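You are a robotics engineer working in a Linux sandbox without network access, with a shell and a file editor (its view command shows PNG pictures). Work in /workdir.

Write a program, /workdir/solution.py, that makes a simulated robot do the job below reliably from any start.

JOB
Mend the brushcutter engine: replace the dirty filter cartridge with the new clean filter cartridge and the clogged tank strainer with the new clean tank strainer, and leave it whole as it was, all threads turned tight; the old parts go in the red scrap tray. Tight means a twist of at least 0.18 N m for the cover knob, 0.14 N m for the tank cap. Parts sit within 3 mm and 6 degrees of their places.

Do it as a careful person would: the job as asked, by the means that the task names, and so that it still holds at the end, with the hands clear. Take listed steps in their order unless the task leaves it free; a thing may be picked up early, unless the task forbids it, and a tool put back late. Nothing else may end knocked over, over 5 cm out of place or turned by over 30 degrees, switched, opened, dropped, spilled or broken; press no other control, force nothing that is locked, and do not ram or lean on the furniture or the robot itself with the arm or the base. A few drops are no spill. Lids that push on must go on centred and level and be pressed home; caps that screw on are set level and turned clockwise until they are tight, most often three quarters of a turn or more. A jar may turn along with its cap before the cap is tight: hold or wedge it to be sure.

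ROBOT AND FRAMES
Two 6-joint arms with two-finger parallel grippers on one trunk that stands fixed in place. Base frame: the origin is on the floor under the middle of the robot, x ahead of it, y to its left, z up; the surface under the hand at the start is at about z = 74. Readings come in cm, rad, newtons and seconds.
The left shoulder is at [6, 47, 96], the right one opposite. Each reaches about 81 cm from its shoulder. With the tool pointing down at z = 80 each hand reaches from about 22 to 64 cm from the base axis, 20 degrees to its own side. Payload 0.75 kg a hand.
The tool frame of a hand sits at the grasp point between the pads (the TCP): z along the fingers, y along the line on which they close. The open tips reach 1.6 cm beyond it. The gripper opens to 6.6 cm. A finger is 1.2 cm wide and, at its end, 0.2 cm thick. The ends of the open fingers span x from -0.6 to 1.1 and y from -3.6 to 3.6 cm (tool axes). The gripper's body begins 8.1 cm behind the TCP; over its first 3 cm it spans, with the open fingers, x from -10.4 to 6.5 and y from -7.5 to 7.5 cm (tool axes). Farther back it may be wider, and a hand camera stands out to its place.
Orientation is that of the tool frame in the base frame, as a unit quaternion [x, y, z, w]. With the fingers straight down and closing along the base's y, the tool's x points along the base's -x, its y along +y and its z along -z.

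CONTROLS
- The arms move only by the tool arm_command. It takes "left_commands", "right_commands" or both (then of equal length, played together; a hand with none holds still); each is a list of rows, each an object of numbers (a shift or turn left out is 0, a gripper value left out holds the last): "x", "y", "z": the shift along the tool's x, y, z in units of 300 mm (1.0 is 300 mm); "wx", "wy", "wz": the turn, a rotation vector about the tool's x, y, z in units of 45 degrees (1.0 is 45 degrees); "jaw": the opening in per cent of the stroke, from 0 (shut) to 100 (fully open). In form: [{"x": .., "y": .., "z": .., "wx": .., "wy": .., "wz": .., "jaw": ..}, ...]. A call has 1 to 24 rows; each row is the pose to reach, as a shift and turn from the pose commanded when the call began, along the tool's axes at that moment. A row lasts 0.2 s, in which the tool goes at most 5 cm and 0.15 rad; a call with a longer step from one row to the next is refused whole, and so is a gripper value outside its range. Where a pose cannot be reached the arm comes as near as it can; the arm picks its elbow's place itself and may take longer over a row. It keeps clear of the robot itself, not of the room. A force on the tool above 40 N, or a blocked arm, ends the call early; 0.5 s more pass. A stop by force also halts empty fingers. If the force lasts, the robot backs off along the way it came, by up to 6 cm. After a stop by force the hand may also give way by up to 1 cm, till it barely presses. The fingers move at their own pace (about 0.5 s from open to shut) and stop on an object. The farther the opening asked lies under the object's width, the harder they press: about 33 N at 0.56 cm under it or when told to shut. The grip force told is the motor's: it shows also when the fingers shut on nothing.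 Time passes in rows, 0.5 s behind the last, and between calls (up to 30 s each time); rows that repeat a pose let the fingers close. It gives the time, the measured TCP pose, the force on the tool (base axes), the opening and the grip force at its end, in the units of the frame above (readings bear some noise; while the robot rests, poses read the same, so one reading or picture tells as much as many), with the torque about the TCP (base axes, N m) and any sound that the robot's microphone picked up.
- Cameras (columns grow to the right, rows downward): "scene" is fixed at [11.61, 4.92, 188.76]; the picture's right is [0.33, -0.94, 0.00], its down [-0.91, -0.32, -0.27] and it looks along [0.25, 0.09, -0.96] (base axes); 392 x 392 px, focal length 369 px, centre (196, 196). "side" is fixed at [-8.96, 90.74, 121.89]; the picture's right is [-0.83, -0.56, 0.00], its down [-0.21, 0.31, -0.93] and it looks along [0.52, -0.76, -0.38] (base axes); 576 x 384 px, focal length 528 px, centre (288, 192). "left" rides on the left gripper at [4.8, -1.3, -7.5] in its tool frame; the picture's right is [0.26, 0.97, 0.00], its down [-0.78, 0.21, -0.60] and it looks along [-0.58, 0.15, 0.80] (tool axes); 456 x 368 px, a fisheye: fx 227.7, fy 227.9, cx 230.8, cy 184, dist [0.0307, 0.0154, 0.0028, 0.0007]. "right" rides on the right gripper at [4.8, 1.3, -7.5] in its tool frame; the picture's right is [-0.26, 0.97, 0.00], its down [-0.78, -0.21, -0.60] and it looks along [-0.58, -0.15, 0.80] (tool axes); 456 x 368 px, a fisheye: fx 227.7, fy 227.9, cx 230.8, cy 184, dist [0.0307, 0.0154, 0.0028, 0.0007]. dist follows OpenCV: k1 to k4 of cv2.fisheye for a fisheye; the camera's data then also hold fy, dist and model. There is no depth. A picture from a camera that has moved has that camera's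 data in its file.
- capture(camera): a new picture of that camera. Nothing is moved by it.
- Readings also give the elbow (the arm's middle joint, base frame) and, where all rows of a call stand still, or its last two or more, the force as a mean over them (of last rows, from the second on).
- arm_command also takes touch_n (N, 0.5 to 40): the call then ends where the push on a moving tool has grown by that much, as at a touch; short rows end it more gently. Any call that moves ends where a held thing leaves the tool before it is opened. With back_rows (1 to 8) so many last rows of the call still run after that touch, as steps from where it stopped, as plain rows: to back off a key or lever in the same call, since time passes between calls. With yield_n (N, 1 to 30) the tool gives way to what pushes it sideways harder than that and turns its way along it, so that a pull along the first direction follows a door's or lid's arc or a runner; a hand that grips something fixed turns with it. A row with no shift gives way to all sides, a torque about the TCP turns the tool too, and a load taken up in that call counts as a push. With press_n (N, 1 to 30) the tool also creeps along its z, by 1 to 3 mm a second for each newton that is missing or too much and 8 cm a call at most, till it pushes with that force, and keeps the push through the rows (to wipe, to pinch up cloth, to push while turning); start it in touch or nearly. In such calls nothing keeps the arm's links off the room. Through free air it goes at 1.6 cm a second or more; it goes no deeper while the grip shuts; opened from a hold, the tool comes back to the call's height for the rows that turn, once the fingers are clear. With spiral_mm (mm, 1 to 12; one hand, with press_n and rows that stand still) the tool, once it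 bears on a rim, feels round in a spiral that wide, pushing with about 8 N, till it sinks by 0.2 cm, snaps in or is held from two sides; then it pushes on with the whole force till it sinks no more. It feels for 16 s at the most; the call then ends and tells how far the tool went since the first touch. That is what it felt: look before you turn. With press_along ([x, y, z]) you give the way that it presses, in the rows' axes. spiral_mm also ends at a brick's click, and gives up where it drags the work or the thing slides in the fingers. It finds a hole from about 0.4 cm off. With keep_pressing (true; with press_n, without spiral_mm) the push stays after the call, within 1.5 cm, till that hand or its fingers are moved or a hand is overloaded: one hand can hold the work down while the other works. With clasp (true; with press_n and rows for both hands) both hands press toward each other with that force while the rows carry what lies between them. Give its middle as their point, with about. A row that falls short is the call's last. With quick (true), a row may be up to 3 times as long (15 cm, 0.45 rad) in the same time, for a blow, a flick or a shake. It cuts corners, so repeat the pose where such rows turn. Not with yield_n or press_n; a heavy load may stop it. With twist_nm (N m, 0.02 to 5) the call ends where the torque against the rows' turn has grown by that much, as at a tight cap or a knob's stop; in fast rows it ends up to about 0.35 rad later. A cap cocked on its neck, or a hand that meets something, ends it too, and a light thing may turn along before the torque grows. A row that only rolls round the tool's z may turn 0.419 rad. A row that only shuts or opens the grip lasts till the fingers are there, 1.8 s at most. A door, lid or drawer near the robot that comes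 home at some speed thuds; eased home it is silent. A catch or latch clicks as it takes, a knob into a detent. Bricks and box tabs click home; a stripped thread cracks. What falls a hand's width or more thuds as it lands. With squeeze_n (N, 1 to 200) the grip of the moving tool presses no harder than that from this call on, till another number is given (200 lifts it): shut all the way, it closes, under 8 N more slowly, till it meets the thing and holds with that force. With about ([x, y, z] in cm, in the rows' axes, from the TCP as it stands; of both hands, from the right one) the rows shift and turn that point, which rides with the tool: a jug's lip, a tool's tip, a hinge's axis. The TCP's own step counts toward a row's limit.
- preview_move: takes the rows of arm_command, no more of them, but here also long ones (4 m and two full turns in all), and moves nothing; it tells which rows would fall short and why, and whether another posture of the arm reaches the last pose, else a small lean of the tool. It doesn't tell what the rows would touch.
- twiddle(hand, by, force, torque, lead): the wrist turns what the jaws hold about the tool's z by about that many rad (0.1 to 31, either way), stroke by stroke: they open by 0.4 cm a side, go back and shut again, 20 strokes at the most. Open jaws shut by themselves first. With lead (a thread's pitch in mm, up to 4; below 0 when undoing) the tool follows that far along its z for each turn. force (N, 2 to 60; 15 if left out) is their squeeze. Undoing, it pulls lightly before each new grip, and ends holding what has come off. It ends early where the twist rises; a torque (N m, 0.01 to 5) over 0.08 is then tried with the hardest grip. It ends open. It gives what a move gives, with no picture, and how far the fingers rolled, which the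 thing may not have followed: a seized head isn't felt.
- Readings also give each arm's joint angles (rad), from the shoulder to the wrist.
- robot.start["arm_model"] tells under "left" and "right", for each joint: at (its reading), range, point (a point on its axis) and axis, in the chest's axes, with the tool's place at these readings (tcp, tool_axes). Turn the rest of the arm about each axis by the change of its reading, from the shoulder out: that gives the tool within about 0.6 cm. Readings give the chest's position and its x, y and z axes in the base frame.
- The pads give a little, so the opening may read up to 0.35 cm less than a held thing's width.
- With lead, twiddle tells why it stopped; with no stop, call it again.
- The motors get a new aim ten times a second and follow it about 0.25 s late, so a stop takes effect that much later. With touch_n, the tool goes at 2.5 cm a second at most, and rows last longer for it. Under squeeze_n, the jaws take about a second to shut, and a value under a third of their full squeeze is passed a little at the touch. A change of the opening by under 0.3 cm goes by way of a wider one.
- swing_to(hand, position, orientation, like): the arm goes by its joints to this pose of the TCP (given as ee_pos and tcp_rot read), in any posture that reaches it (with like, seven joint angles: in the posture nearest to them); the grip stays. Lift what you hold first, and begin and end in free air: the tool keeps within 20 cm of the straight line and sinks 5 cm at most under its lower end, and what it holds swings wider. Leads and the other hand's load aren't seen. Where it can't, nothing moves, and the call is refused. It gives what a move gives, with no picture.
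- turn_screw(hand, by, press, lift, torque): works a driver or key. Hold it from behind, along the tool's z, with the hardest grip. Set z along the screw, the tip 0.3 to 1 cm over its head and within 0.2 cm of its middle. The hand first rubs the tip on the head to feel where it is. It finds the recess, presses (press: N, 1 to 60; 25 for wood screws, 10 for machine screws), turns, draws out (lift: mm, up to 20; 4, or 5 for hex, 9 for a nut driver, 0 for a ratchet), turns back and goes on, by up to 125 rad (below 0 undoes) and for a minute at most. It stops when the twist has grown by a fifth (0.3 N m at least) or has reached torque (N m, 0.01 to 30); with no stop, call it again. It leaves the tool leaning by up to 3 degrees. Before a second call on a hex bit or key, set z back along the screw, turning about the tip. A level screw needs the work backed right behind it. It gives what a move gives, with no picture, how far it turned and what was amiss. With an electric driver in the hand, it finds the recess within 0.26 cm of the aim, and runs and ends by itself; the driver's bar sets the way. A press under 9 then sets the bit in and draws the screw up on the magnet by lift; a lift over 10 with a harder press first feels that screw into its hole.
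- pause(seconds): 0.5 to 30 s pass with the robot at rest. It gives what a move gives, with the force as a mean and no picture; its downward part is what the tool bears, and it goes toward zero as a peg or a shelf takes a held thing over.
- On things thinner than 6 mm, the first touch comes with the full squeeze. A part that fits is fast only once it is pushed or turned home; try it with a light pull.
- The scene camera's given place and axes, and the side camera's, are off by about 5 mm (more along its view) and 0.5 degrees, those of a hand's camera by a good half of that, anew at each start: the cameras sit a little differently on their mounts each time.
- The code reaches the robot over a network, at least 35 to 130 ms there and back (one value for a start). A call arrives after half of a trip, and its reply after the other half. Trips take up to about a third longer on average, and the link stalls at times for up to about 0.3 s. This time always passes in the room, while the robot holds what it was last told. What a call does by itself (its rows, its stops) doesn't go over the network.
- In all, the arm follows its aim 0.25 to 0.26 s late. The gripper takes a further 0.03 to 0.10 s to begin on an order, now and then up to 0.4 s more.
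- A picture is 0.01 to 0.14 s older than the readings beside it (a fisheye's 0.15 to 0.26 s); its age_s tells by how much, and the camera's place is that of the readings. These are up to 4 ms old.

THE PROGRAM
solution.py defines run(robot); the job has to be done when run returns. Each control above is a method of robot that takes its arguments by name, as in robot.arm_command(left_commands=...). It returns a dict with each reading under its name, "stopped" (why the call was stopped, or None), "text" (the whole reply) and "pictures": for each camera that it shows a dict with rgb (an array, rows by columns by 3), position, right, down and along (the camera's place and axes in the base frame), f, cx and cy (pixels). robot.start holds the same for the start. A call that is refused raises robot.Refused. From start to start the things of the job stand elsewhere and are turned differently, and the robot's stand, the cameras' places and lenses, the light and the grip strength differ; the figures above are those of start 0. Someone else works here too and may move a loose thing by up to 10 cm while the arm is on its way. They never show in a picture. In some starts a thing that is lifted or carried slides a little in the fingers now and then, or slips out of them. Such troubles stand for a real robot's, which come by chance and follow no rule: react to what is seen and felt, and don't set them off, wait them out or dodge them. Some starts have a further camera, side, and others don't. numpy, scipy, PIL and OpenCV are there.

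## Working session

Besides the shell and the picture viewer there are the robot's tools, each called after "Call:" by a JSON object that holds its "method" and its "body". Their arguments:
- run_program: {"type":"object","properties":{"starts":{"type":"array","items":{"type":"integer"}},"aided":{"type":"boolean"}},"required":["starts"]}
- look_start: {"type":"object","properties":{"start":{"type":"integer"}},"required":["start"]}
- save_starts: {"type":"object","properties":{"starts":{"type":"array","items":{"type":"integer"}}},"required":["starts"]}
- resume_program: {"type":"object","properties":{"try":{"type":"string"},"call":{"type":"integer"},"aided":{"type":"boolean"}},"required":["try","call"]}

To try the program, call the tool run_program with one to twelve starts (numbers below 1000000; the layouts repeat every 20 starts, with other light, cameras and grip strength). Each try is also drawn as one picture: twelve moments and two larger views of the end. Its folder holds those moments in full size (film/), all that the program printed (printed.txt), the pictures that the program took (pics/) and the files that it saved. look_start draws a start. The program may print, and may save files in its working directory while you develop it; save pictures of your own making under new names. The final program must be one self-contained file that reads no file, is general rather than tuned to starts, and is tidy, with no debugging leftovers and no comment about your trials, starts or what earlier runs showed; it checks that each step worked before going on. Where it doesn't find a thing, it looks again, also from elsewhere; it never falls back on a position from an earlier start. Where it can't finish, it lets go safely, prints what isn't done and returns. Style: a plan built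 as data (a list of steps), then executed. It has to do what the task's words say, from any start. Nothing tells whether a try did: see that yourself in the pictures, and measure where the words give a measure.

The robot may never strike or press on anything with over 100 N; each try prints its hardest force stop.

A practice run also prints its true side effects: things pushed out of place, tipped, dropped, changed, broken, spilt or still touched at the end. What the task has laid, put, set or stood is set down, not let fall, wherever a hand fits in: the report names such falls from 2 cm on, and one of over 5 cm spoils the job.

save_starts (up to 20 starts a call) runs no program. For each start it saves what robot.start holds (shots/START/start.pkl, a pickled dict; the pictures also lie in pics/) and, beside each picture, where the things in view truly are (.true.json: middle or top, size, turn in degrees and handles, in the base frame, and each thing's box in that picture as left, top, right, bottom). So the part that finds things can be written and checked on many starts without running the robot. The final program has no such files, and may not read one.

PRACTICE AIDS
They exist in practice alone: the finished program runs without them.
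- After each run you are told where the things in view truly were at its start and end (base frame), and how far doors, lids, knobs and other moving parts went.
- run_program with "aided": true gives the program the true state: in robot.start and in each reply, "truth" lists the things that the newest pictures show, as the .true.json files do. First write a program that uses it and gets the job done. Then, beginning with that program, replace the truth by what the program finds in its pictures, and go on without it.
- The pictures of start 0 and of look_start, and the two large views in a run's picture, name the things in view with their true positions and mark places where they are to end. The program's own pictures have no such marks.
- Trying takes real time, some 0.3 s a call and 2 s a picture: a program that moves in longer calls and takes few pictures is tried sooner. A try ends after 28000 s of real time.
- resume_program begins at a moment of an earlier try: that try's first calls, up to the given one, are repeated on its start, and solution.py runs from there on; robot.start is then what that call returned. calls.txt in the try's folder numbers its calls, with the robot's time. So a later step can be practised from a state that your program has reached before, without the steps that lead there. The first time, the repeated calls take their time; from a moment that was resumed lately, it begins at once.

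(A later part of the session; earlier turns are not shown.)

```bash
cd /workdir; ls; ls src dev tmp runs | head -100; wc -l src/*.py
```

```text
data
dev
pics
runs
shots
solution.py
src
start0
tmp
dev:
bench.py
bench2.py
calls.py
common.py
cover.py
data.py
devlog.py
draw.py
dyn.py
e1.py
e2.py
e3.py
e4.py
e5.py
e5b.py
e6.py
e7.py
e8.py
ed.py
evalcal.py
evalscene.py
kin0.py
lib0.py
maps.py
mkdata.py
mock.py
prof.py
puts.py
recal.py
replay.py
sfm.py
sheet.py
slides.py
tints.py
trace.py
vis0.py

runs:
002_start0
003_start0
003_start1
003_start2
003_start8
004_start0
005_start0
005_start4
006_start0
006_start12
006_start17
006_start3
006_start4
006_start7
006_start8
006_start9
007_start0
007_start4
007_start9
008_start0
008_start4
008_start9
009_start0
009_start1
009_start2
009_start3
009_start6
009_start9
010_start100
010_start102
010_start105
010_start108
010_start109
010_start110
010_start113
010_start114
010_start115
010_start117
010_start118
010_start119
011_start120
011_start121
011_start123
011_start124
011_start126
011_start127
011_start128
011_start131
011_start132
011_start134
011_start135
011_start136
012_start142
012_start144
012_start145
012_start147
012_start148
012_start149
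012_start150
012_start152
012_start153
   71 src/00_head.py
  140 src/10_geom.py
  247 src/20_arm.py
  119 src/30_calib.py
  122 src/40_vision.py
  236 src/50_scene.py
  131 src/60_route.py
  397 src/70_job.py
 1463 total
```

```bash
cd /workdir; cat src/00_head.py src/10_geom.py src/20_arm.py
```

```text
"""Service the brushcutter engine: renew its filter cartridge and its tank strainer.

The hand cameras first survey the bench, which calibrates both arms, finds the things and maps the free space.
Then the steps of PLAN are run; each is checked by sight and by force, and tried again if it did not work.
Lengths are in cm and angles in rad, in the base frame.
"""
from copy import copy
from dataclasses import dataclass, field
from itertools import islice, pairwise, product
from types import SimpleNamespace

import cv2
import numpy as np
from scipy import ndimage
from scipy.sparse import coo_matrix
from scipy.sparse.csgraph import connected_components
from scipy.spatial.transform import Rotation

PLAN = [
    ("take off", "cover knob"),
    ("take off", "filter cover"),
    ("scrap", "dirty cartridge"),
    ("fit", "clean cartridge"),
    ("fit", "filter cover"),
    ("fit", "cover knob"),
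    ("tighten", "cover knob"),
    ("take off", "tank cap"),
    ("scrap", "clogged strainer"),
    ("fit", "clean strainer"),
    ("fit", "tank cap"),
    ("tighten", "tank cap"),
]
ATTEMPTS = 8

DEG, TURN = np.pi / 180, 2 * np.pi
UP = np.array([0.0, 0.0, 1.0])
BENCH = 74.0
ON_ENGINE, ON_BENCH, IN_TRAY, IN_HAND, LOST = "on the engine", "on the bench", "in the scrap tray", "in the hand", "lost"

# The arms: reach from shoulder to wrist, least bend of the wrist, and the joints' give (constant, and per N m of load).
REACH, EASY_REACH, WRIST_BEND = 58.3, 57.2, 0.25
LINK_WEIGHTS = np.array([7.8, 7.4, 9.8])
SAG = np.radians([[0, -0.05, -0.8, 0, 0, 0], [0, -0.13, 0.11, -0.5, -0.5, 0]])
FRICTION = np.radians([[0.1, 0.19, 0.0, 0.14, 0.15, 0.15], [0, 0.07, 0.11, 0.4, 0.4, 0]])
ERROR_SPREAD = np.r_[np.radians([0.6, 0.5, 0.5, 2.2, 2.2, 2.2] + [0.1] * 3), [0.02] * 3, np.radians([0.4] * 3), [0.25] * 3]

# The gripper, in its tool frame, and the forces (N) that it works with.
STROKE = 6.6
FINGERS_DOWN = np.diag([-1.0, 1.0, -1.0])
PINCH = np.array([0.5, 0, 0.9])
FINGER_OUTLINE = np.array([(1.58, 4.21, -1.14), (1.02, 3.22, 1.45), (0.06, 3.19, 1.37), (-1.44, 3.58, -3.09)])
FINGER_HULL = np.array([(1.1, 3.15, 1.55), (0, 3.1, 1.5), (1.1, 3.5, 1.55), (2.4, 5.2, -4), (2.9, 3.6, -4.8), (2.9, 6, -5),
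                        (-2.6, 3.8, -5.6), (-2.6, 3.8, -7), (2, 7, -7)])
SQUEEZE, FULL_SQUEEZE, TOUCH_PUSH, FAST_PULL = 25, 200, 4, 8

# How far off its grasp a hand looks at a part, by what steps it feels its way down, and how widely it rubs round a seat.
STAND_OFF, SINK, RUBS = 4.0, 0.35, (0.18, 0.22, 0.3, 0.2)


class Failed(Exception):
    """A step did not work."""


class Missed(Failed):
    """Only the aim was off; everything is still where it was seen."""


class Resisted(Failed):
    """A turn of the tool was ended by the torque against it."""


# ---------------------------------------------------------------- geometry

def turn(vector):
    return Rotation.from_rotvec(vector).as_matrix()


def turn_vector(matrix):
    return Rotation.from_matrix(matrix).as_rotvec()


def orthonormal(matrix):
    u, _, v = np.linalg.svd(np.array(matrix, float))
    return u @ v


def length(v):
    return np.linalg.norm(v, axis=-1)


def unit(v):
    return v / length(v)[..., None]


def skew(v):
    return np.cross(np.eye(3), v[..., None, :])


def bearing(v):
    return np.arctan2(v[1], v[0])


def wrap(angle, period=2 * np.pi):
    return (angle + period / 2) % period - period / 2


def circle(radius, level=0.0, count=24):
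    angles = np.linspace(0, 2 * np.pi, count, endpoint=False)
    return np.c_[radius * np.cos(angles), radius * np.sin(angles), np.full(count, level)]


def lattice(*ranges, step):
    """Points at most a step apart that fill a box, given by its ranges in x, y and z."""
    axes = [np.linspace(low, high, int(np.ceil((high - low) / step)) + 1) for low, high in ranges]
    return np.stack(np.meshgrid(*axes, indexing="ij"), -1).reshape(-1, 3)


class Pose:
    """A place p and axes R (columns) in an outer frame."""

    def __init__(self, p=(0, 0, 0), R=np.eye(3)):
        self.p, self.R = np.array(p, float), np.array(R, float)

    def __mul__(self, other):
        return Pose(self.p + self.R @ other.p, self.R @ other.R)

    def inverse(self):
        return Pose(-self.p @ self.R, self.R.T)

    def outer(self, points):
        return np.asarray(points, float) @ self.R.T + self.p

    def inner(self, points):
        return (np.asarray(points, float) - self.p) @ self.R

    def shifted(self, by):
        return Pose(self.p + by, self.R)

    def raised(self, by):
        return self.shifted(by * UP)

    def turned(self, vector, about):
        R = turn(vector)
        return Pose(about + R @ (self.p - about), R @ self.R)

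    def toward(self, other, share):
        return Pose(self.p + share * (other.p - self.p), turn(share * turn_vector(other.R @ self.R.T)) @ self.R)

    def error_to(self, other):
        return np.r_[other.p - self.p, turn_vector(other.R @ self.R.T)]

    @property
    def tilt(self):
        return np.arccos(np.clip(self.R[2, 2], -1, 1))


class Picture:
    """An image with its lens and the pose of its camera."""

    def __init__(self, data, arm=None):
        self.rgb = np.ascontiguousarray(data["rgb"], np.uint8)
        self.colour = self.rgb.astype(np.float32)
        self.focal = np.array([data["f"], data.get("fy", data["f"])], float)
        self.middle = np.array([data["cx"], data["cy"]], float) - 0.5
        self.fisheye = np.r_[np.array(data["dist"])[::-1], 1.0] if data.get("model") == "fisheye" else None
        self.told = Pose(data["position"], orthonormal([data["right"], data["down"], data["along"]]).T)
        self.pose, self.arm = self.told, arm
        self.clear = np.zeros(self.rgb.shape[:2], np.float32)
        self.clear[2:-2, 2:-2] = 1
        if arm:
            self.joints, self.opening = arm.joints, arm.opening
            self.place()

    def place(self):
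        """Set the camera where the arm's calibration puts it, and mask the fingers."""
        self.tool = self.arm.pose_at(self.joints)
        self.pose = self.tool * self.arm.mount
        rows, columns = np.indices(self.clear.shape)
        self.clear[2:-2, 2:-2] = (np.hypot(columns - self.middle[0], rows - self.middle[1]) < 1.08 * self.focal[0])[2:-2, 2:-2]
        finger = FINGER_HULL - (0, (STROKE - self.opening) / 2, 0)
        for sign in (-1, 1):
            self.hide(self.tool.outer(finger * (1, sign, 1)))

    def hide(self, points):
        """Mask what lies behind the hull of the points."""
        cv2.fillConvexPoly(self.clear, cv2.convexHull(self.pixels(points).round().astype(np.int32)), 0)

    def lens(self, points):
        """Pixels of points given in the camera's frame."""
        if self.fisheye is None:
            return points[..., :2] / np.maximum(points[..., 2:], 1e-3) * self.focal + self.middle
        off_axis = length(points[..., :2]) + 1e-12
        angle = np.arctan2(off_axis, points[..., 2])
        stretch = angle * np.polyval(self.fisheye, angle ** 2) / off_axis
        return points[..., :2] * stretch[..., None] * self.focal + self.middle

    def pixels(self, points):
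        return self.lens(self.pose.inner(points))

    def sample(self, image, pixels):
        grid = np.clip(pixels, -9, 9999).astype(np.float32)
        if grid.ndim == 2:
            return self.sample(image, grid[None])[0]
        return cv2.remap(image, grid[..., 0], grid[..., 1], cv2.INTER_LINEAR)

    def colours(self, points):
        """The colours at the points, and which of the points are in view."""
        pixels = self.pixels(points)
        return self.sample(self.colour, pixels), self.sample(self.clear, pixels) > 0.99


# ---------------------------------------------------------------- arms

class Chain:
    """The nominal kinematics of an arm's six moving joints."""

    MOVING = [0, 1, 3, 4, 5, 6]

    def __init__(self, model, chest):
        self.at = np.array(model["at"])[self.MOVING]
        self.range = np.array(model["range"])[self.MOVING]
        self.points = chest.outer(model["point"])[self.MOVING]
        self.axes = unit(np.array(model["axis"])[self.MOVING] @ chest.R.T)
        self.tool = chest * Pose(model["tcp"], orthonormal(model["tool_axes"]).T)

    def frames(self, joints):
        """The tool's pose, and a point on and the direction of each joint's axis."""
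        moved, points, axes = Pose(), [], []
        for point, axis, R in zip(self.points, self.axes, turn(self.axes * (joints - self.at)[:, None])):
            points.append(moved.outer(point))
            axes.append(moved.R @ axis)
            moved = moved * Pose(point - R @ point, R)
        return moved * self.tool, np.array(points), np.array(axes)

    def pose(self, joints):
        return self.frames(joints)[0]

    def jacobian(self, joints):
        pose, points, axes = self.frames(joints)
        return pose, np.vstack([np.cross(axes, pose.p - points).T, axes.T])

    def solve(self, goal, joints):
        joints = np.array(joints, float)
        for _ in range(40):
            pose, J = self.jacobian(joints)
            error = pose.error_to(goal)
            if abs(error).max() < 1e-5:
                break
            step = np.linalg.solve(J.T @ J + 1e-5 * np.eye(6), J.T @ error)
            joints += step / max(1.0, abs(step).max() / 0.3)
        return joints

    def slack(self, joints):
        """How far a command must lead each joint: for its sag, and either way for its friction."""
        pose, points, axes = self.frames(joints)
        centres = np.array([points[1:3].mean(0), (points[2] + points[4]) / 2, points[4] + 9 * pose.R[:, 2]])
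        moments = np.cross(centres[None] - points[:, None], -np.outer(LINK_WEIGHTS, UP) / 100)
        load = np.array([moments[j, first:].sum(0) @ axes[j] for j, first in enumerate((0, 0, 1, 2, 2, 2))])
        return SAG[0] + SAG[1] * load, FRICTION[0] + FRICTION[1] * abs(load)


class Arm:
    """One arm: its calibration, its readings and moves that allow for sag and friction."""

    def __init__(self, robot, side):
        self.robot, self.side, start = robot, side, robot.start
        self.chain = Chain(start["arm_model"][side], Pose(start["chest position"], orthonormal(start["chest axes"]).T))
        self.shoulder = self.chain.points[1]
        self.hand_length = length(self.chain.tool.p - self.chain.points[4])
        self.told_mount = self.chain.tool.inverse() * Picture(start["pictures"][side]).told
        self.seen_mount = self.told_mount
        self.calibrate(np.zeros(len(ERROR_SPREAD)))
        self.read(start)
        self.play = np.zeros(6)
        self.command, self.meant = self.command_for(self.joints), self.joints

    def calibrate(self, errors):
        """Errors: six joint offsets, the camera's turn and shift, the arm base's turn and shift."""
        self.errors = errors
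        self.mount = Pose(errors[9:12], turn(errors[6:9])) * self.seen_mount
        self.base = Pose().turned(errors[12:15], self.shoulder).shifted(errors[15:18])

    def camera_jacobian(self, joints):
        """The camera's turn and shift for a change in each of the errors."""
        tool, points, axes = self.chain.frames(joints + self.errors[:6])
        eye, none, one = tool.outer(self.mount.p), np.zeros((3, 3)), np.eye(3)
        return np.block([[axes.T, tool.R, none, one, none],
                         [np.cross(axes, eye - points).T, skew(tool.p - eye) @ tool.R, tool.R, skew(self.shoulder - eye), one]])

    def pose_at(self, joints):
        return self.base * self.chain.pose(joints + self.errors[:6])

    @property
    def pose(self):
        return self.pose_at(self.joints)

    def joints_for(self, pose, near):
        return self.chain.solve(self.base.inverse() * pose, near + self.errors[:6]) - self.errors[:6]

    def stretch(self, pose):
        """The distance from the shoulder to the wrist."""
        return length(pose.p - self.hand_length * pose.R[:, 2] - self.base.outer(self.shoulder))

    def aimed(self, point, lean=0.0, swivel=0.0):
        """Tool axes that point down, lean away from the shoulder and are then swivelled about the vertical."""
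        return turn((bearing(point - self.shoulder) + swivel) * UP) @ turn([0, -lean, 0]) @ FINGERS_DOWN

    def swivel(self, pose):
        return wrap(bearing(pose.R[:, 1]) - np.pi / 2 - bearing(pose.p - self.shoulder))

    def in_reach(self, pose):
        """The pose, leant away from the shoulder as far as it takes to be reached with ease."""
        across = unit(np.cross(pose.p - self.shoulder, UP))
        leant = [pose.turned(angle * DEG * across, pose.p) for angle in range(0, 50, 2)]
        return next((pose for pose in leant if self.stretch(pose) < EASY_REACH), leant[-1])

    def reaches(self, *path):
        """Whether the arm takes the poses with its wrist bent, well inside its reach and its joints' ranges."""
        if max(map(self.stretch, path)) > REACH:
            return False
        hand = self.chain.axes[0, 2]
        joints = np.array([hand * bearing(path[0].p - self.shoulder), 0.5, 1.4, 0, 1.2, -hand * self.swivel(path[0])])
        for pose in path:
            joints = self.joints_for(pose, joints)
            if joints[4] < WRIST_BEND or ((self.chain.range - joints[:, None]) * (-1, 1)).min() < 0.08:
                return False
        return True

    def stand_off(self, grasp):
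        """The pose from which the hand looks at a part: as straight over its grasp as the arm reaches."""
        poses = [grasp.shifted(STAND_OFF * unit(share * UP - (1 - share) * grasp.R[:, 2])) for share in (1, 0.7, 0.35, 0)]
        return next(filter(self.reaches, poses), poses[-1])

    def read(self, reply):
        def value(name):
            return np.array(reply[f"{self.side}_{name}"], float)

        joints = value("joint angles")[Chain.MOVING]
        pose, J = self.chain.jacobian(joints)
        self.joints = joints + J[:3].T @ np.linalg.solve(J[:3] @ J[:3].T + 100 * np.eye(3), value("ee_pos") - pose.p)
        self.opening, self.grip_force = float(value("grip_width")), float(value("finger_force"))
        self.force, self.torque = value("contact_force"), value("torque")

    def steady(self):
        """Wait till the arm has stopped creeping."""
        for _ in range(4):
            before = self.pose.p
            self.read(self.robot.pause(seconds=0.6))
            if length(self.pose.p - before) < 0.025:
                return

    def look(self):
        self.steady()
        return Picture(self.robot.capture(camera=self.side)["pictures"][self.side], self)

    def command_for(self, joints):
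        sag, friction = self.chain.slack(joints)
        return self.chain.pose(joints + sag + friction * self.play)

    def send(self, commands, jaw=None, **options):
        """Play commanded poses as one call."""
        rows = []
        for command in commands:
            step = self.command.inverse() * command
            values = np.r_[step.p / 30, turn_vector(step.R) / (np.pi / 4)]
            rows.append(dict(zip(("x", "y", "z", "wx", "wy", "wz"), values.tolist())))
            if jaw is not None:
                rows[-1]["jaw"] = float(np.clip(100 * jaw / STROKE, 0, 100))
        reply = self.robot.arm_command(**{self.side + "_commands": rows}, **options)
        self.read(reply)
        self.command = self.chain.pose(self.joints) if reply["stopped"] else commands[-1]
        if reply["stopped"]:
            raise (Resisted if "torque" in reply["stopped"] else Failed)(reply["stopped"])

    def follow(self, path, onward=False, rest=0, **options):
        """Lead the tool through poses, one to a row; onward: from where the last path was meant to end."""
        joints, last, commands = self.meant if onward else self.joints, self.command, []
        limit = np.array([4.8, 0.145]) * (3 if options.get("quick") else 1)
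        for pose in path:
            before, joints = joints, self.joints_for(pose, joints)
            self.play = np.clip(self.play + (joints - before) / (0.08 * DEG), -1, 1)
            command = self.command_for(joints)
            parts = int(max(length(last.error_to(command).reshape(2, 3)) / limit)) + 1
            commands += [last.toward(command, (k + 1) / parts) for k in range(parts)]
            last = command
        self.meant = joints
        commands += [last] * rest
        for chunk in np.array_split(np.array(commands), -(-len(commands) // 24)):
            self.send(list(chunk), **options)

    def line(self, start, *goals, step=3.5, swing=0.12):
        """Poses on the straight lines from the start through the goals."""
        path = []
        for start, goal in pairwise((start, *goals)):
            spin = UP * np.diff([bearing(pose.p - self.shoulder) + self.swivel(pose) for pose in (start, goal)])
            unspun = goal.turned(-spin, goal.p)
            shift, tip = length(start.error_to(unspun).reshape(2, 3))
            parts = int(max(shift / step, np.hypot(tip, spin[2]) / swing)) + 1
            for share in np.arange(1, parts + 1) / parts:
                pose = start.toward(unspun, share)
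                path.append(pose.turned(share * spin, pose.p))
        return path

    def move(self, *goals, step=3.5, swing=0.12, rest=1):
        """Move through free air, and learn from the result where the command stands."""
        self.follow(self.line(self.pose, *goals, step=step, swing=swing), rest=rest, quick=swing > 0.14)
        expected = self.command_for(self.joints)
        self.command = Pose(self.command.toward(expected, 0.7).p, self.command.toward(expected, 0.3).R)

    def approach(self, goal, within):
        """Come down to the goal in stages, so that the joints' friction always acts the same way."""
        for _ in range(3):
            for height in (1.2, 0.5, 0):
                self.move(goal.raised(height), step=1, rest=2)
            miss = length((goal.p - self.pose.p) * (1, 1, 0.5))
            if miss < within:
                return
        if miss > 0.6:
            raise Failed(f"the {self.side} hand doesn't get to its place")

    def guide(self, path, **options):
        """Follow a path that begins where the tool is, with the load that it bears now."""
        self.command = self.command_for(self.joints)
        self.follow(path, **options)

    def lift(self, by):
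        """Pull straight up; tells whether the tool came freely."""
        self.guide(self.line(self.pose, self.pose.raised(by), step=0.5), rest=1)
        return self.force[2] > -FAST_PULL

    def lower(self, goal, rubs=()):
        """Go down till the tool bears on something; tells whether that is at the goal.

        Where it is held up above the goal, it rubs round in spirals of these radii to find the way in.
        """
        touch, rubs = np.clip(self.force[2], 1.5, 3.5) + TOUCH_PUSH, list(rubs)
        self.command, self.meant = self.command_for(self.joints), self.joints
        height = self.pose.p[2] - goal.p[2]
        while height > -1.3:
            height -= SINK
            self.follow([goal.raised(height)], onward=True)
            if self.force[2] > touch:
                height = self.pose.p[2] - goal.p[2]
                if height < 0.45 or not rubs:
                    return height < 0.45
                height, angles = height - SINK, np.linspace(0, 2 * TURN, 24)
                spiral = rubs.pop(0) * np.sin(angles / 4) * np.exp(1j * angles)
                self.follow([goal.shifted([at.real, at.imag, height]) for at in spiral], onward=True)
        return False

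    def jaws(self, opening, force=SQUEEZE):
        self.send([self.command], jaw=opening, squeeze_n=force)

    def twist_about(self, point):
        """The torque on the tool (N m) about the vertical through the point, anticlockwise."""
        return self.torque[2] + np.cross(self.pose.p - point, self.force)[2] / 100
```

```bash
cd /workdir; cat src/30_calib.py src/40_vision.py
```

```text
# ---------------------------------------------------------------- self-calibration

def features(picture):
    """SIFT features of the picture as a camera looking straight down would see it."""
    half, focal = 330, 200.0
    grid = np.indices((2 * half + 1,) * 2).transpose(1, 2, 0)
    pixels = picture.lens(np.dstack([(grid - half) / focal, -np.ones(grid.shape[:2])]) @ picture.pose.R)
    grey = cv2.cvtColor(picture.sample(picture.rgb, pixels), cv2.COLOR_RGB2GRAY)
    clear = picture.sample(cv2.erode(picture.clear, np.ones((15, 15))), pixels) > 0.99
    points, codes = cv2.SIFT_create(contrastThreshold=0.006).detectAndCompute(grey, clear.astype(np.uint8))
    keep = [k for k, point in enumerate(points) if point.size < 9]
    places = np.array([points[k].pt[::-1] for k in keep]).reshape(-1, 2) - 0.25
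    flat = (places - half) / focal
    return SimpleNamespace(flat=flat, rays=unit(np.c_[flat, -np.ones(len(flat))]) @ picture.pose.R,
                           codes=codes[keep] if keep else [], angles=np.array([points[k].angle for k in keep]))


def matches(a, b):
    """Pairs of features that look alike and agree with one motion of the camera."""
    if min(len(a.codes), len(b.codes)) < 12:
        return []
    pairs = np.array([(m.queryIdx, m.trainIdx) for m, other in cv2.BFMatcher().knnMatch(a.codes, b.codes, 2)
                      if m.distance < 0.75 * other.distance
                      and abs(wrap(a.angles[m.queryIdx] - b.angles[m.trainIdx], 360)) < 25])
    if len(pairs) < 12:
        return []
    _, good = cv2.findEssentialMat(a.flat[pairs[:, 0]], b.flat[pairs[:, 1]], np.eye(3), cv2.RANSAC, 0.999, 0.0035)
    return pairs[good.ravel() > 0] if good is not None and good.sum() >= 10 else []


def tracks(pictures):
    """Sightings of the same spots from several places: picture numbers, spot numbers and rays."""
    found = [features(picture) for picture in pictures]
    first = np.cumsum([0] + [len(f.flat) for f in found])
    links = np.array([(first[i] + m, first[j] + n) for i in range(len(found)) for j in range(i)
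                      for m, n in matches(found[i], found[j])]).reshape(-1, 2)
    _, label = connected_components(coo_matrix((np.ones(len(links)), links.T), (first[-1],) * 2), directed=False)
    view = np.repeat(np.arange(len(found)), np.diff(first))
    eyes = np.array([picture.pose.p for picture in pictures])
    keep = np.zeros(len(label), bool)
    for spot in np.flatnonzero(np.bincount(label) >= 2):
        views = view[label == spot]
        keep[label == spot] = len(set(views)) == len(views) and np.ptp(eyes[views], axis=0).max() > 3
    return view[keep], np.unique(label[keep], return_inverse=True)[1], np.vstack([f.rays for f in found])[keep]


def find_mount(arm, pictures):
    """Find where the camera sits on the hand from the open fingers, which stay sharp in the mean of its pictures."""
    edges = [pair for sign in (-1, 1) for pair in pairwise(FINGER_OUTLINE * (1, sign, 1))]
    points, next_points = (np.vstack([a + np.outer(np.linspace(0.12, 0.88, 16) + on, b - a) for a, b in edges]) for on in (0, 0.01))
    fingers = SimpleNamespace(points=points, next_points=next_points, visible=lambda eye: True)
    mean = copy(pictures[0])
    mean.colour, mean.clear, mean.pose = np.mean([p.colour for p in pictures], 0), np.ones_like(mean.clear), arm.told_mount
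    pose = fit(mean, fingers, Pose(), [1.0] * 3 + [0.8 * DEG] * 3, reaches=(16, 10, 6, 3, 1.5, 1))
    if pose.score < 0.7:
        raise Failed(f"the {arm.side} camera doesn't show its fingers")
    arm.seen_mount = pose.inverse() * arm.told_mount
    arm.calibrate(arm.errors)


def calibrate(arms, pictures):
    """Find both arms' errors by bundle adjustment, with the bench top as the level.

    Returns the spots that were seen and the remaining doubt about the hands' tilt (rad).
    """
    view, spot, rays = tracks(pictures)
    if len(view) < 100:
        return np.zeros((0, 3)), np.inf
    size, count = len(ERROR_SPREAD), spot.max() + 1
    prior = np.tile(ERROR_SPREAD ** -2.0, len(arms))

    def summed(values):
        total = np.zeros((count,) + values.shape[1:])
        np.add.at(total, spot, values)
        return total

    spots = None
    for step in range(50):
        poses = [p.arm.pose_at(p.joints) * p.arm.mount for p in pictures]
        eyes = np.array([pose.p for pose in poses])[view]
        seen = np.einsum("nij,nj->ni", np.array([pose.R for pose in poses])[view], rays)
        if spots is None:
            spots = summed(eyes + seen * ((BENCH + 3 - eyes[:, 2]) / seen[:, 2])[:, None]) / np.bincount(spot)[:, None]
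        twists = np.zeros((len(pictures), 6, len(prior)))
        for twist, picture in zip(twists, pictures):
            first = arms.index(picture.arm) * size
            twist[:, first:first + size] = picture.arm.camera_jacobian(picture.joints)
        way = unit(spots[spot] - eyes)
        noise = max(0.4, 20 * 0.8 ** step) / pictures[0].focal[0]
        weight = 1 / np.hypot(noise, length(way - seen))[:, None, None]
        miss = (way - seen)[:, :, None] * weight
        by_spot = (np.eye(3) - way[:, :, None] * way[:, None]) / length(spots[spot] - eyes)[:, None, None] * weight
        by_error = np.concatenate([skew(seen) * weight, -by_spot], 2) @ twists[view]
        normal = summed(by_spot @ by_spot) + 0.01 * np.eye(3)
        pull, coupling = summed(by_spot @ miss), summed(by_spot @ by_error)
        doubt = np.sqrt(np.linalg.inv(normal)[:, 2, 2])
        if step >= 22:
            height = spots[:, 2] - BENCH
            free_height = height - np.linalg.solve(normal, pull)[:, 2, 0]
            band = np.hypot(max(0.1, 0.8 * 0.88 ** (step - 22)), doubt)
            on_bench = np.exp(-0.5 * (free_height / band) ** 2) * (doubt < 0.4) / band ** 2
            normal[:, 2, 2] += on_bench
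            pull[:, 2, 0] += on_bench * height
        inverse = np.linalg.inv(normal)
        errors = np.concatenate([arm.errors for arm in arms])
        reduced = (np.einsum("nki,nkj->ij", by_error, by_error) + np.diag(prior)
                   - np.einsum("nki,nkj->ij", coupling, inverse @ coupling))
        slope = (by_error * miss).sum((0, 1)) + prior * errors - (coupling * (inverse @ pull)).sum((0, 1))
        change = -np.linalg.solve(reduced, slope)
        spots -= np.clip((inverse @ (pull + coupling @ change[:, None]))[..., 0], -5, 5)
        for arm, own in zip(arms, (errors + change).reshape(-1, size)):
            arm.calibrate(own)
    for picture in pictures:
        picture.place()
    tilt = twists[:, :2] @ np.linalg.inv(reduced) @ twists[:, :2].transpose(0, 2, 1)
    sure = (summed(1.0 * (length(way - seen) < 2 * noise)) >= 3) & (doubt < 0.5)
    return spots[sure], np.sqrt(np.trace(tilt, axis1=1, axis2=2).max())


# ---------------------------------------------------------------- finding things by their edges

def hsv(colours):
    flat = np.float32(colours).reshape(-1, 1, 3) / 255
    return np.moveaxis(cv2.cvtColor(flat, cv2.COLOR_RGB2HSV).reshape(np.shape(colours)), -1, 0)


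@dataclass
class Tint:
    """A range of colours: a hue and its tolerance in degrees, and limits of saturation and brightness."""

    hue: tuple = (0, 180)
    saturation: tuple = (0, 1)
    brightness: tuple = (0, 1)

    def fits(self, colours):
        hue, saturation, brightness = hsv(colours)
        return ((abs(wrap(hue - self.hue[0], 360)) <= self.hue[1]) & (saturation == np.clip(saturation, *self.saturation))
                & (brightness == np.clip(brightness, *self.brightness)))


class Shape:
    """The edges of a thing, with the origin in the middle of its top.

    rings: (radius, level) of the edges that show; face: a ring that shows the thing's colour;
    profile: the radius' factor by angle and level; yaws: the turns (degrees) that look different.
    """

    def __init__(self, rings, face, profile=lambda angle, level: 1, yaws=(0,)):
        self.rings, self.face, self.profile, self.yaws = np.array(rings, float), circle(*face), profile, yaws
        self.radius = self.rings[:, 0].max()
        ring, angle = np.array([(k, a) for k, (radius, _) in enumerate(rings)
                                for a in np.linspace(0, 2 * np.pi, int(12 + 24 * radius), endpoint=False)]).T
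        radius, level = self.rings[ring.astype(int)].T
        self.points, self.next_points = self.outline(radius, level, angle), self.outline(radius, level, angle + 0.01)

    def outline(self, radius, level, angle):
        radius = radius * self.profile(angle, level)
        return np.c_[radius * np.cos(angle), radius * np.sin(angle), level + 0 * angle]

    def visible(self, eye):
        """Which edge points the thing itself doesn't hide from an eye in its own frame."""
        seen = np.ones(len(self.points), bool)
        for radius, level in self.rings:
            share = (level - self.points[:, 2]) / (eye[2] - self.points[:, 2])
            x, y, _ = (self.points + share[:, None] * (eye - self.points)).T
            seen &= (share <= 0) | (np.hypot(x, y) > radius * self.profile(np.arctan2(y, x), level))
        return seen


def edge_profiles(picture, shape, pose, steps):
    """The shape's edge points in view, their normals in the picture, and the strength of the edges at steps along these."""
    pixels = picture.pixels(pose.outer(shape.points))
    along = unit(picture.pixels(pose.outer(shape.next_points)) - pixels)[:, None]
    across = along[..., ::-1] * (1, -1)
    lines = pixels[:, None] + steps[:, None] * across
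    colours = np.array([[picture.sample(picture.colour, lines + side * across + k * along) for k in (-1, 0, 1)]
                        for side in (-0.7, 0.7)])
    contrast, slant = length((colours[1] - colours[0]).mean(0)), length((colours[:, 2] - colours[:, 0]).mean(0))
    peaks = (contrast == cv2.dilate(contrast, np.ones((1, 5)))) & (contrast > 4 + 1.5 * slant)
    peaks[:, [0, -1]] = False
    overexposed = colours.mean((0, 1, -1)).min(1) > 235
    seen = shape.visible(pose.inner(picture.pose.p)) & (picture.sample(picture.clear, pixels) > 0.99) & ~overexposed
    return shape.points[seen], across[seen, 0], (peaks * np.sqrt(contrast))[seen]


def fit(picture, shape, guess, spread, reaches):
    """Fit the shape's edges to the picture; spread: the doubt about the guess in x, y, z and about x, y, z.

    The pose comes with a score, the share of the edges in view that are there.
    """
    def moved(change):
        return guess.turned(change[3:], guess.p).shifted(change[:3])

    def offsets(change):
        return (picture.pixels(moved(change).outer(points)) * across).sum(1)

    change, prior = np.zeros(6), np.array(spread, float) ** -2
    for reach in reaches:
        steps = np.arange(-2 * reach, 2 * reach + 0.01, 0.25)
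        points, across, strength = edge_profiles(picture, shape, moved(change), steps)
        slopes = (np.array([offsets(change + step) for step in 1e-4 * np.eye(6)]) - offsets(change)).T / 1e-4
        apart = np.tile(steps, (len(points), 1))
        for noise in np.geomspace(0.8, 0.4, 6) * reach:
            share = strength * np.exp(-0.5 * (apart / noise) ** 2)
            share /= share.sum(1, keepdims=True) + 2
            step = np.linalg.solve(slopes.T * share.sum(1) @ slopes + np.diag(prior),
                                   slopes.T @ (share * apart).sum(1) - prior * change)
            change, apart = change + step, apart - (slopes @ step)[:, None]
    pose = moved(change)
    pose.score = (strength * (abs(apart) < 0.6)).any(1).sum() / max(len(points), 0.35 * len(shape.points))
    return pose


def level_grid(centre, span, cell):
    steps = np.arange(-span, span + cell / 2, cell)
    return centre + np.stack(np.meshgrid(steps, steps, [0], indexing="ij"), -1)[:, :, 0]


def likely_poses(picture, shape, guess, span, cells, count):
    """Poses level with the guess and within span of it at which the picture's edges run like the shape's."""
    cell, eye, half = shape.radius / cells, picture.pose.p, 2 * cells
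    centre = guess.outer(shape.rings[0, 1] * UP)
    grid = level_grid(centre, span + 1.5 * shape.radius, cell)
    colour, clear = picture.colours(grid)
    down, right = np.gradient(cv2.GaussianBlur(colour, (0, 0), 0.8), axis=(0, 1))
    edges = ((down + 1j * right) ** 2).sum(2)
    edges *= clear / (abs(edges) + 20)
    poses = [guess * Pose(R=turn(yaw * DEG * UP)) for yaw in shape.yaws]
    scores = []
    for pose in poses:
        rays = pose.outer([shape.points, shape.next_points])[:, shape.visible(pose.inner(eye))] - eye
        first, second = (eye - centre + rays * (centre - eye)[2] / rays[..., 2:])[..., :2] / cell + half
        template = np.zeros((2 * half + 1,) * 2, complex)
        np.add.at(template, tuple(np.clip(first.round(), 0, 2 * half).astype(int).T), -(unit(second - first) @ (1, 1j)) ** 2)
        scores.append(sum(cv2.filter2D(part(edges), -1, part(template) / len(first), borderType=cv2.BORDER_CONSTANT)
                          for part in (np.real, np.imag)))
    score, best = np.max(scores, 0) * (length(grid - centre) <= span), np.argmax(scores, 0)
    peaks = np.argwhere((score == cv2.dilate(score, np.ones((5, 5)))) & (score > 0.1))
    return [poses[best[at]].shifted(grid[at] - centre) for at in sorted(map(tuple, peaks), key=lambda at: -score[at])[:count]]
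```

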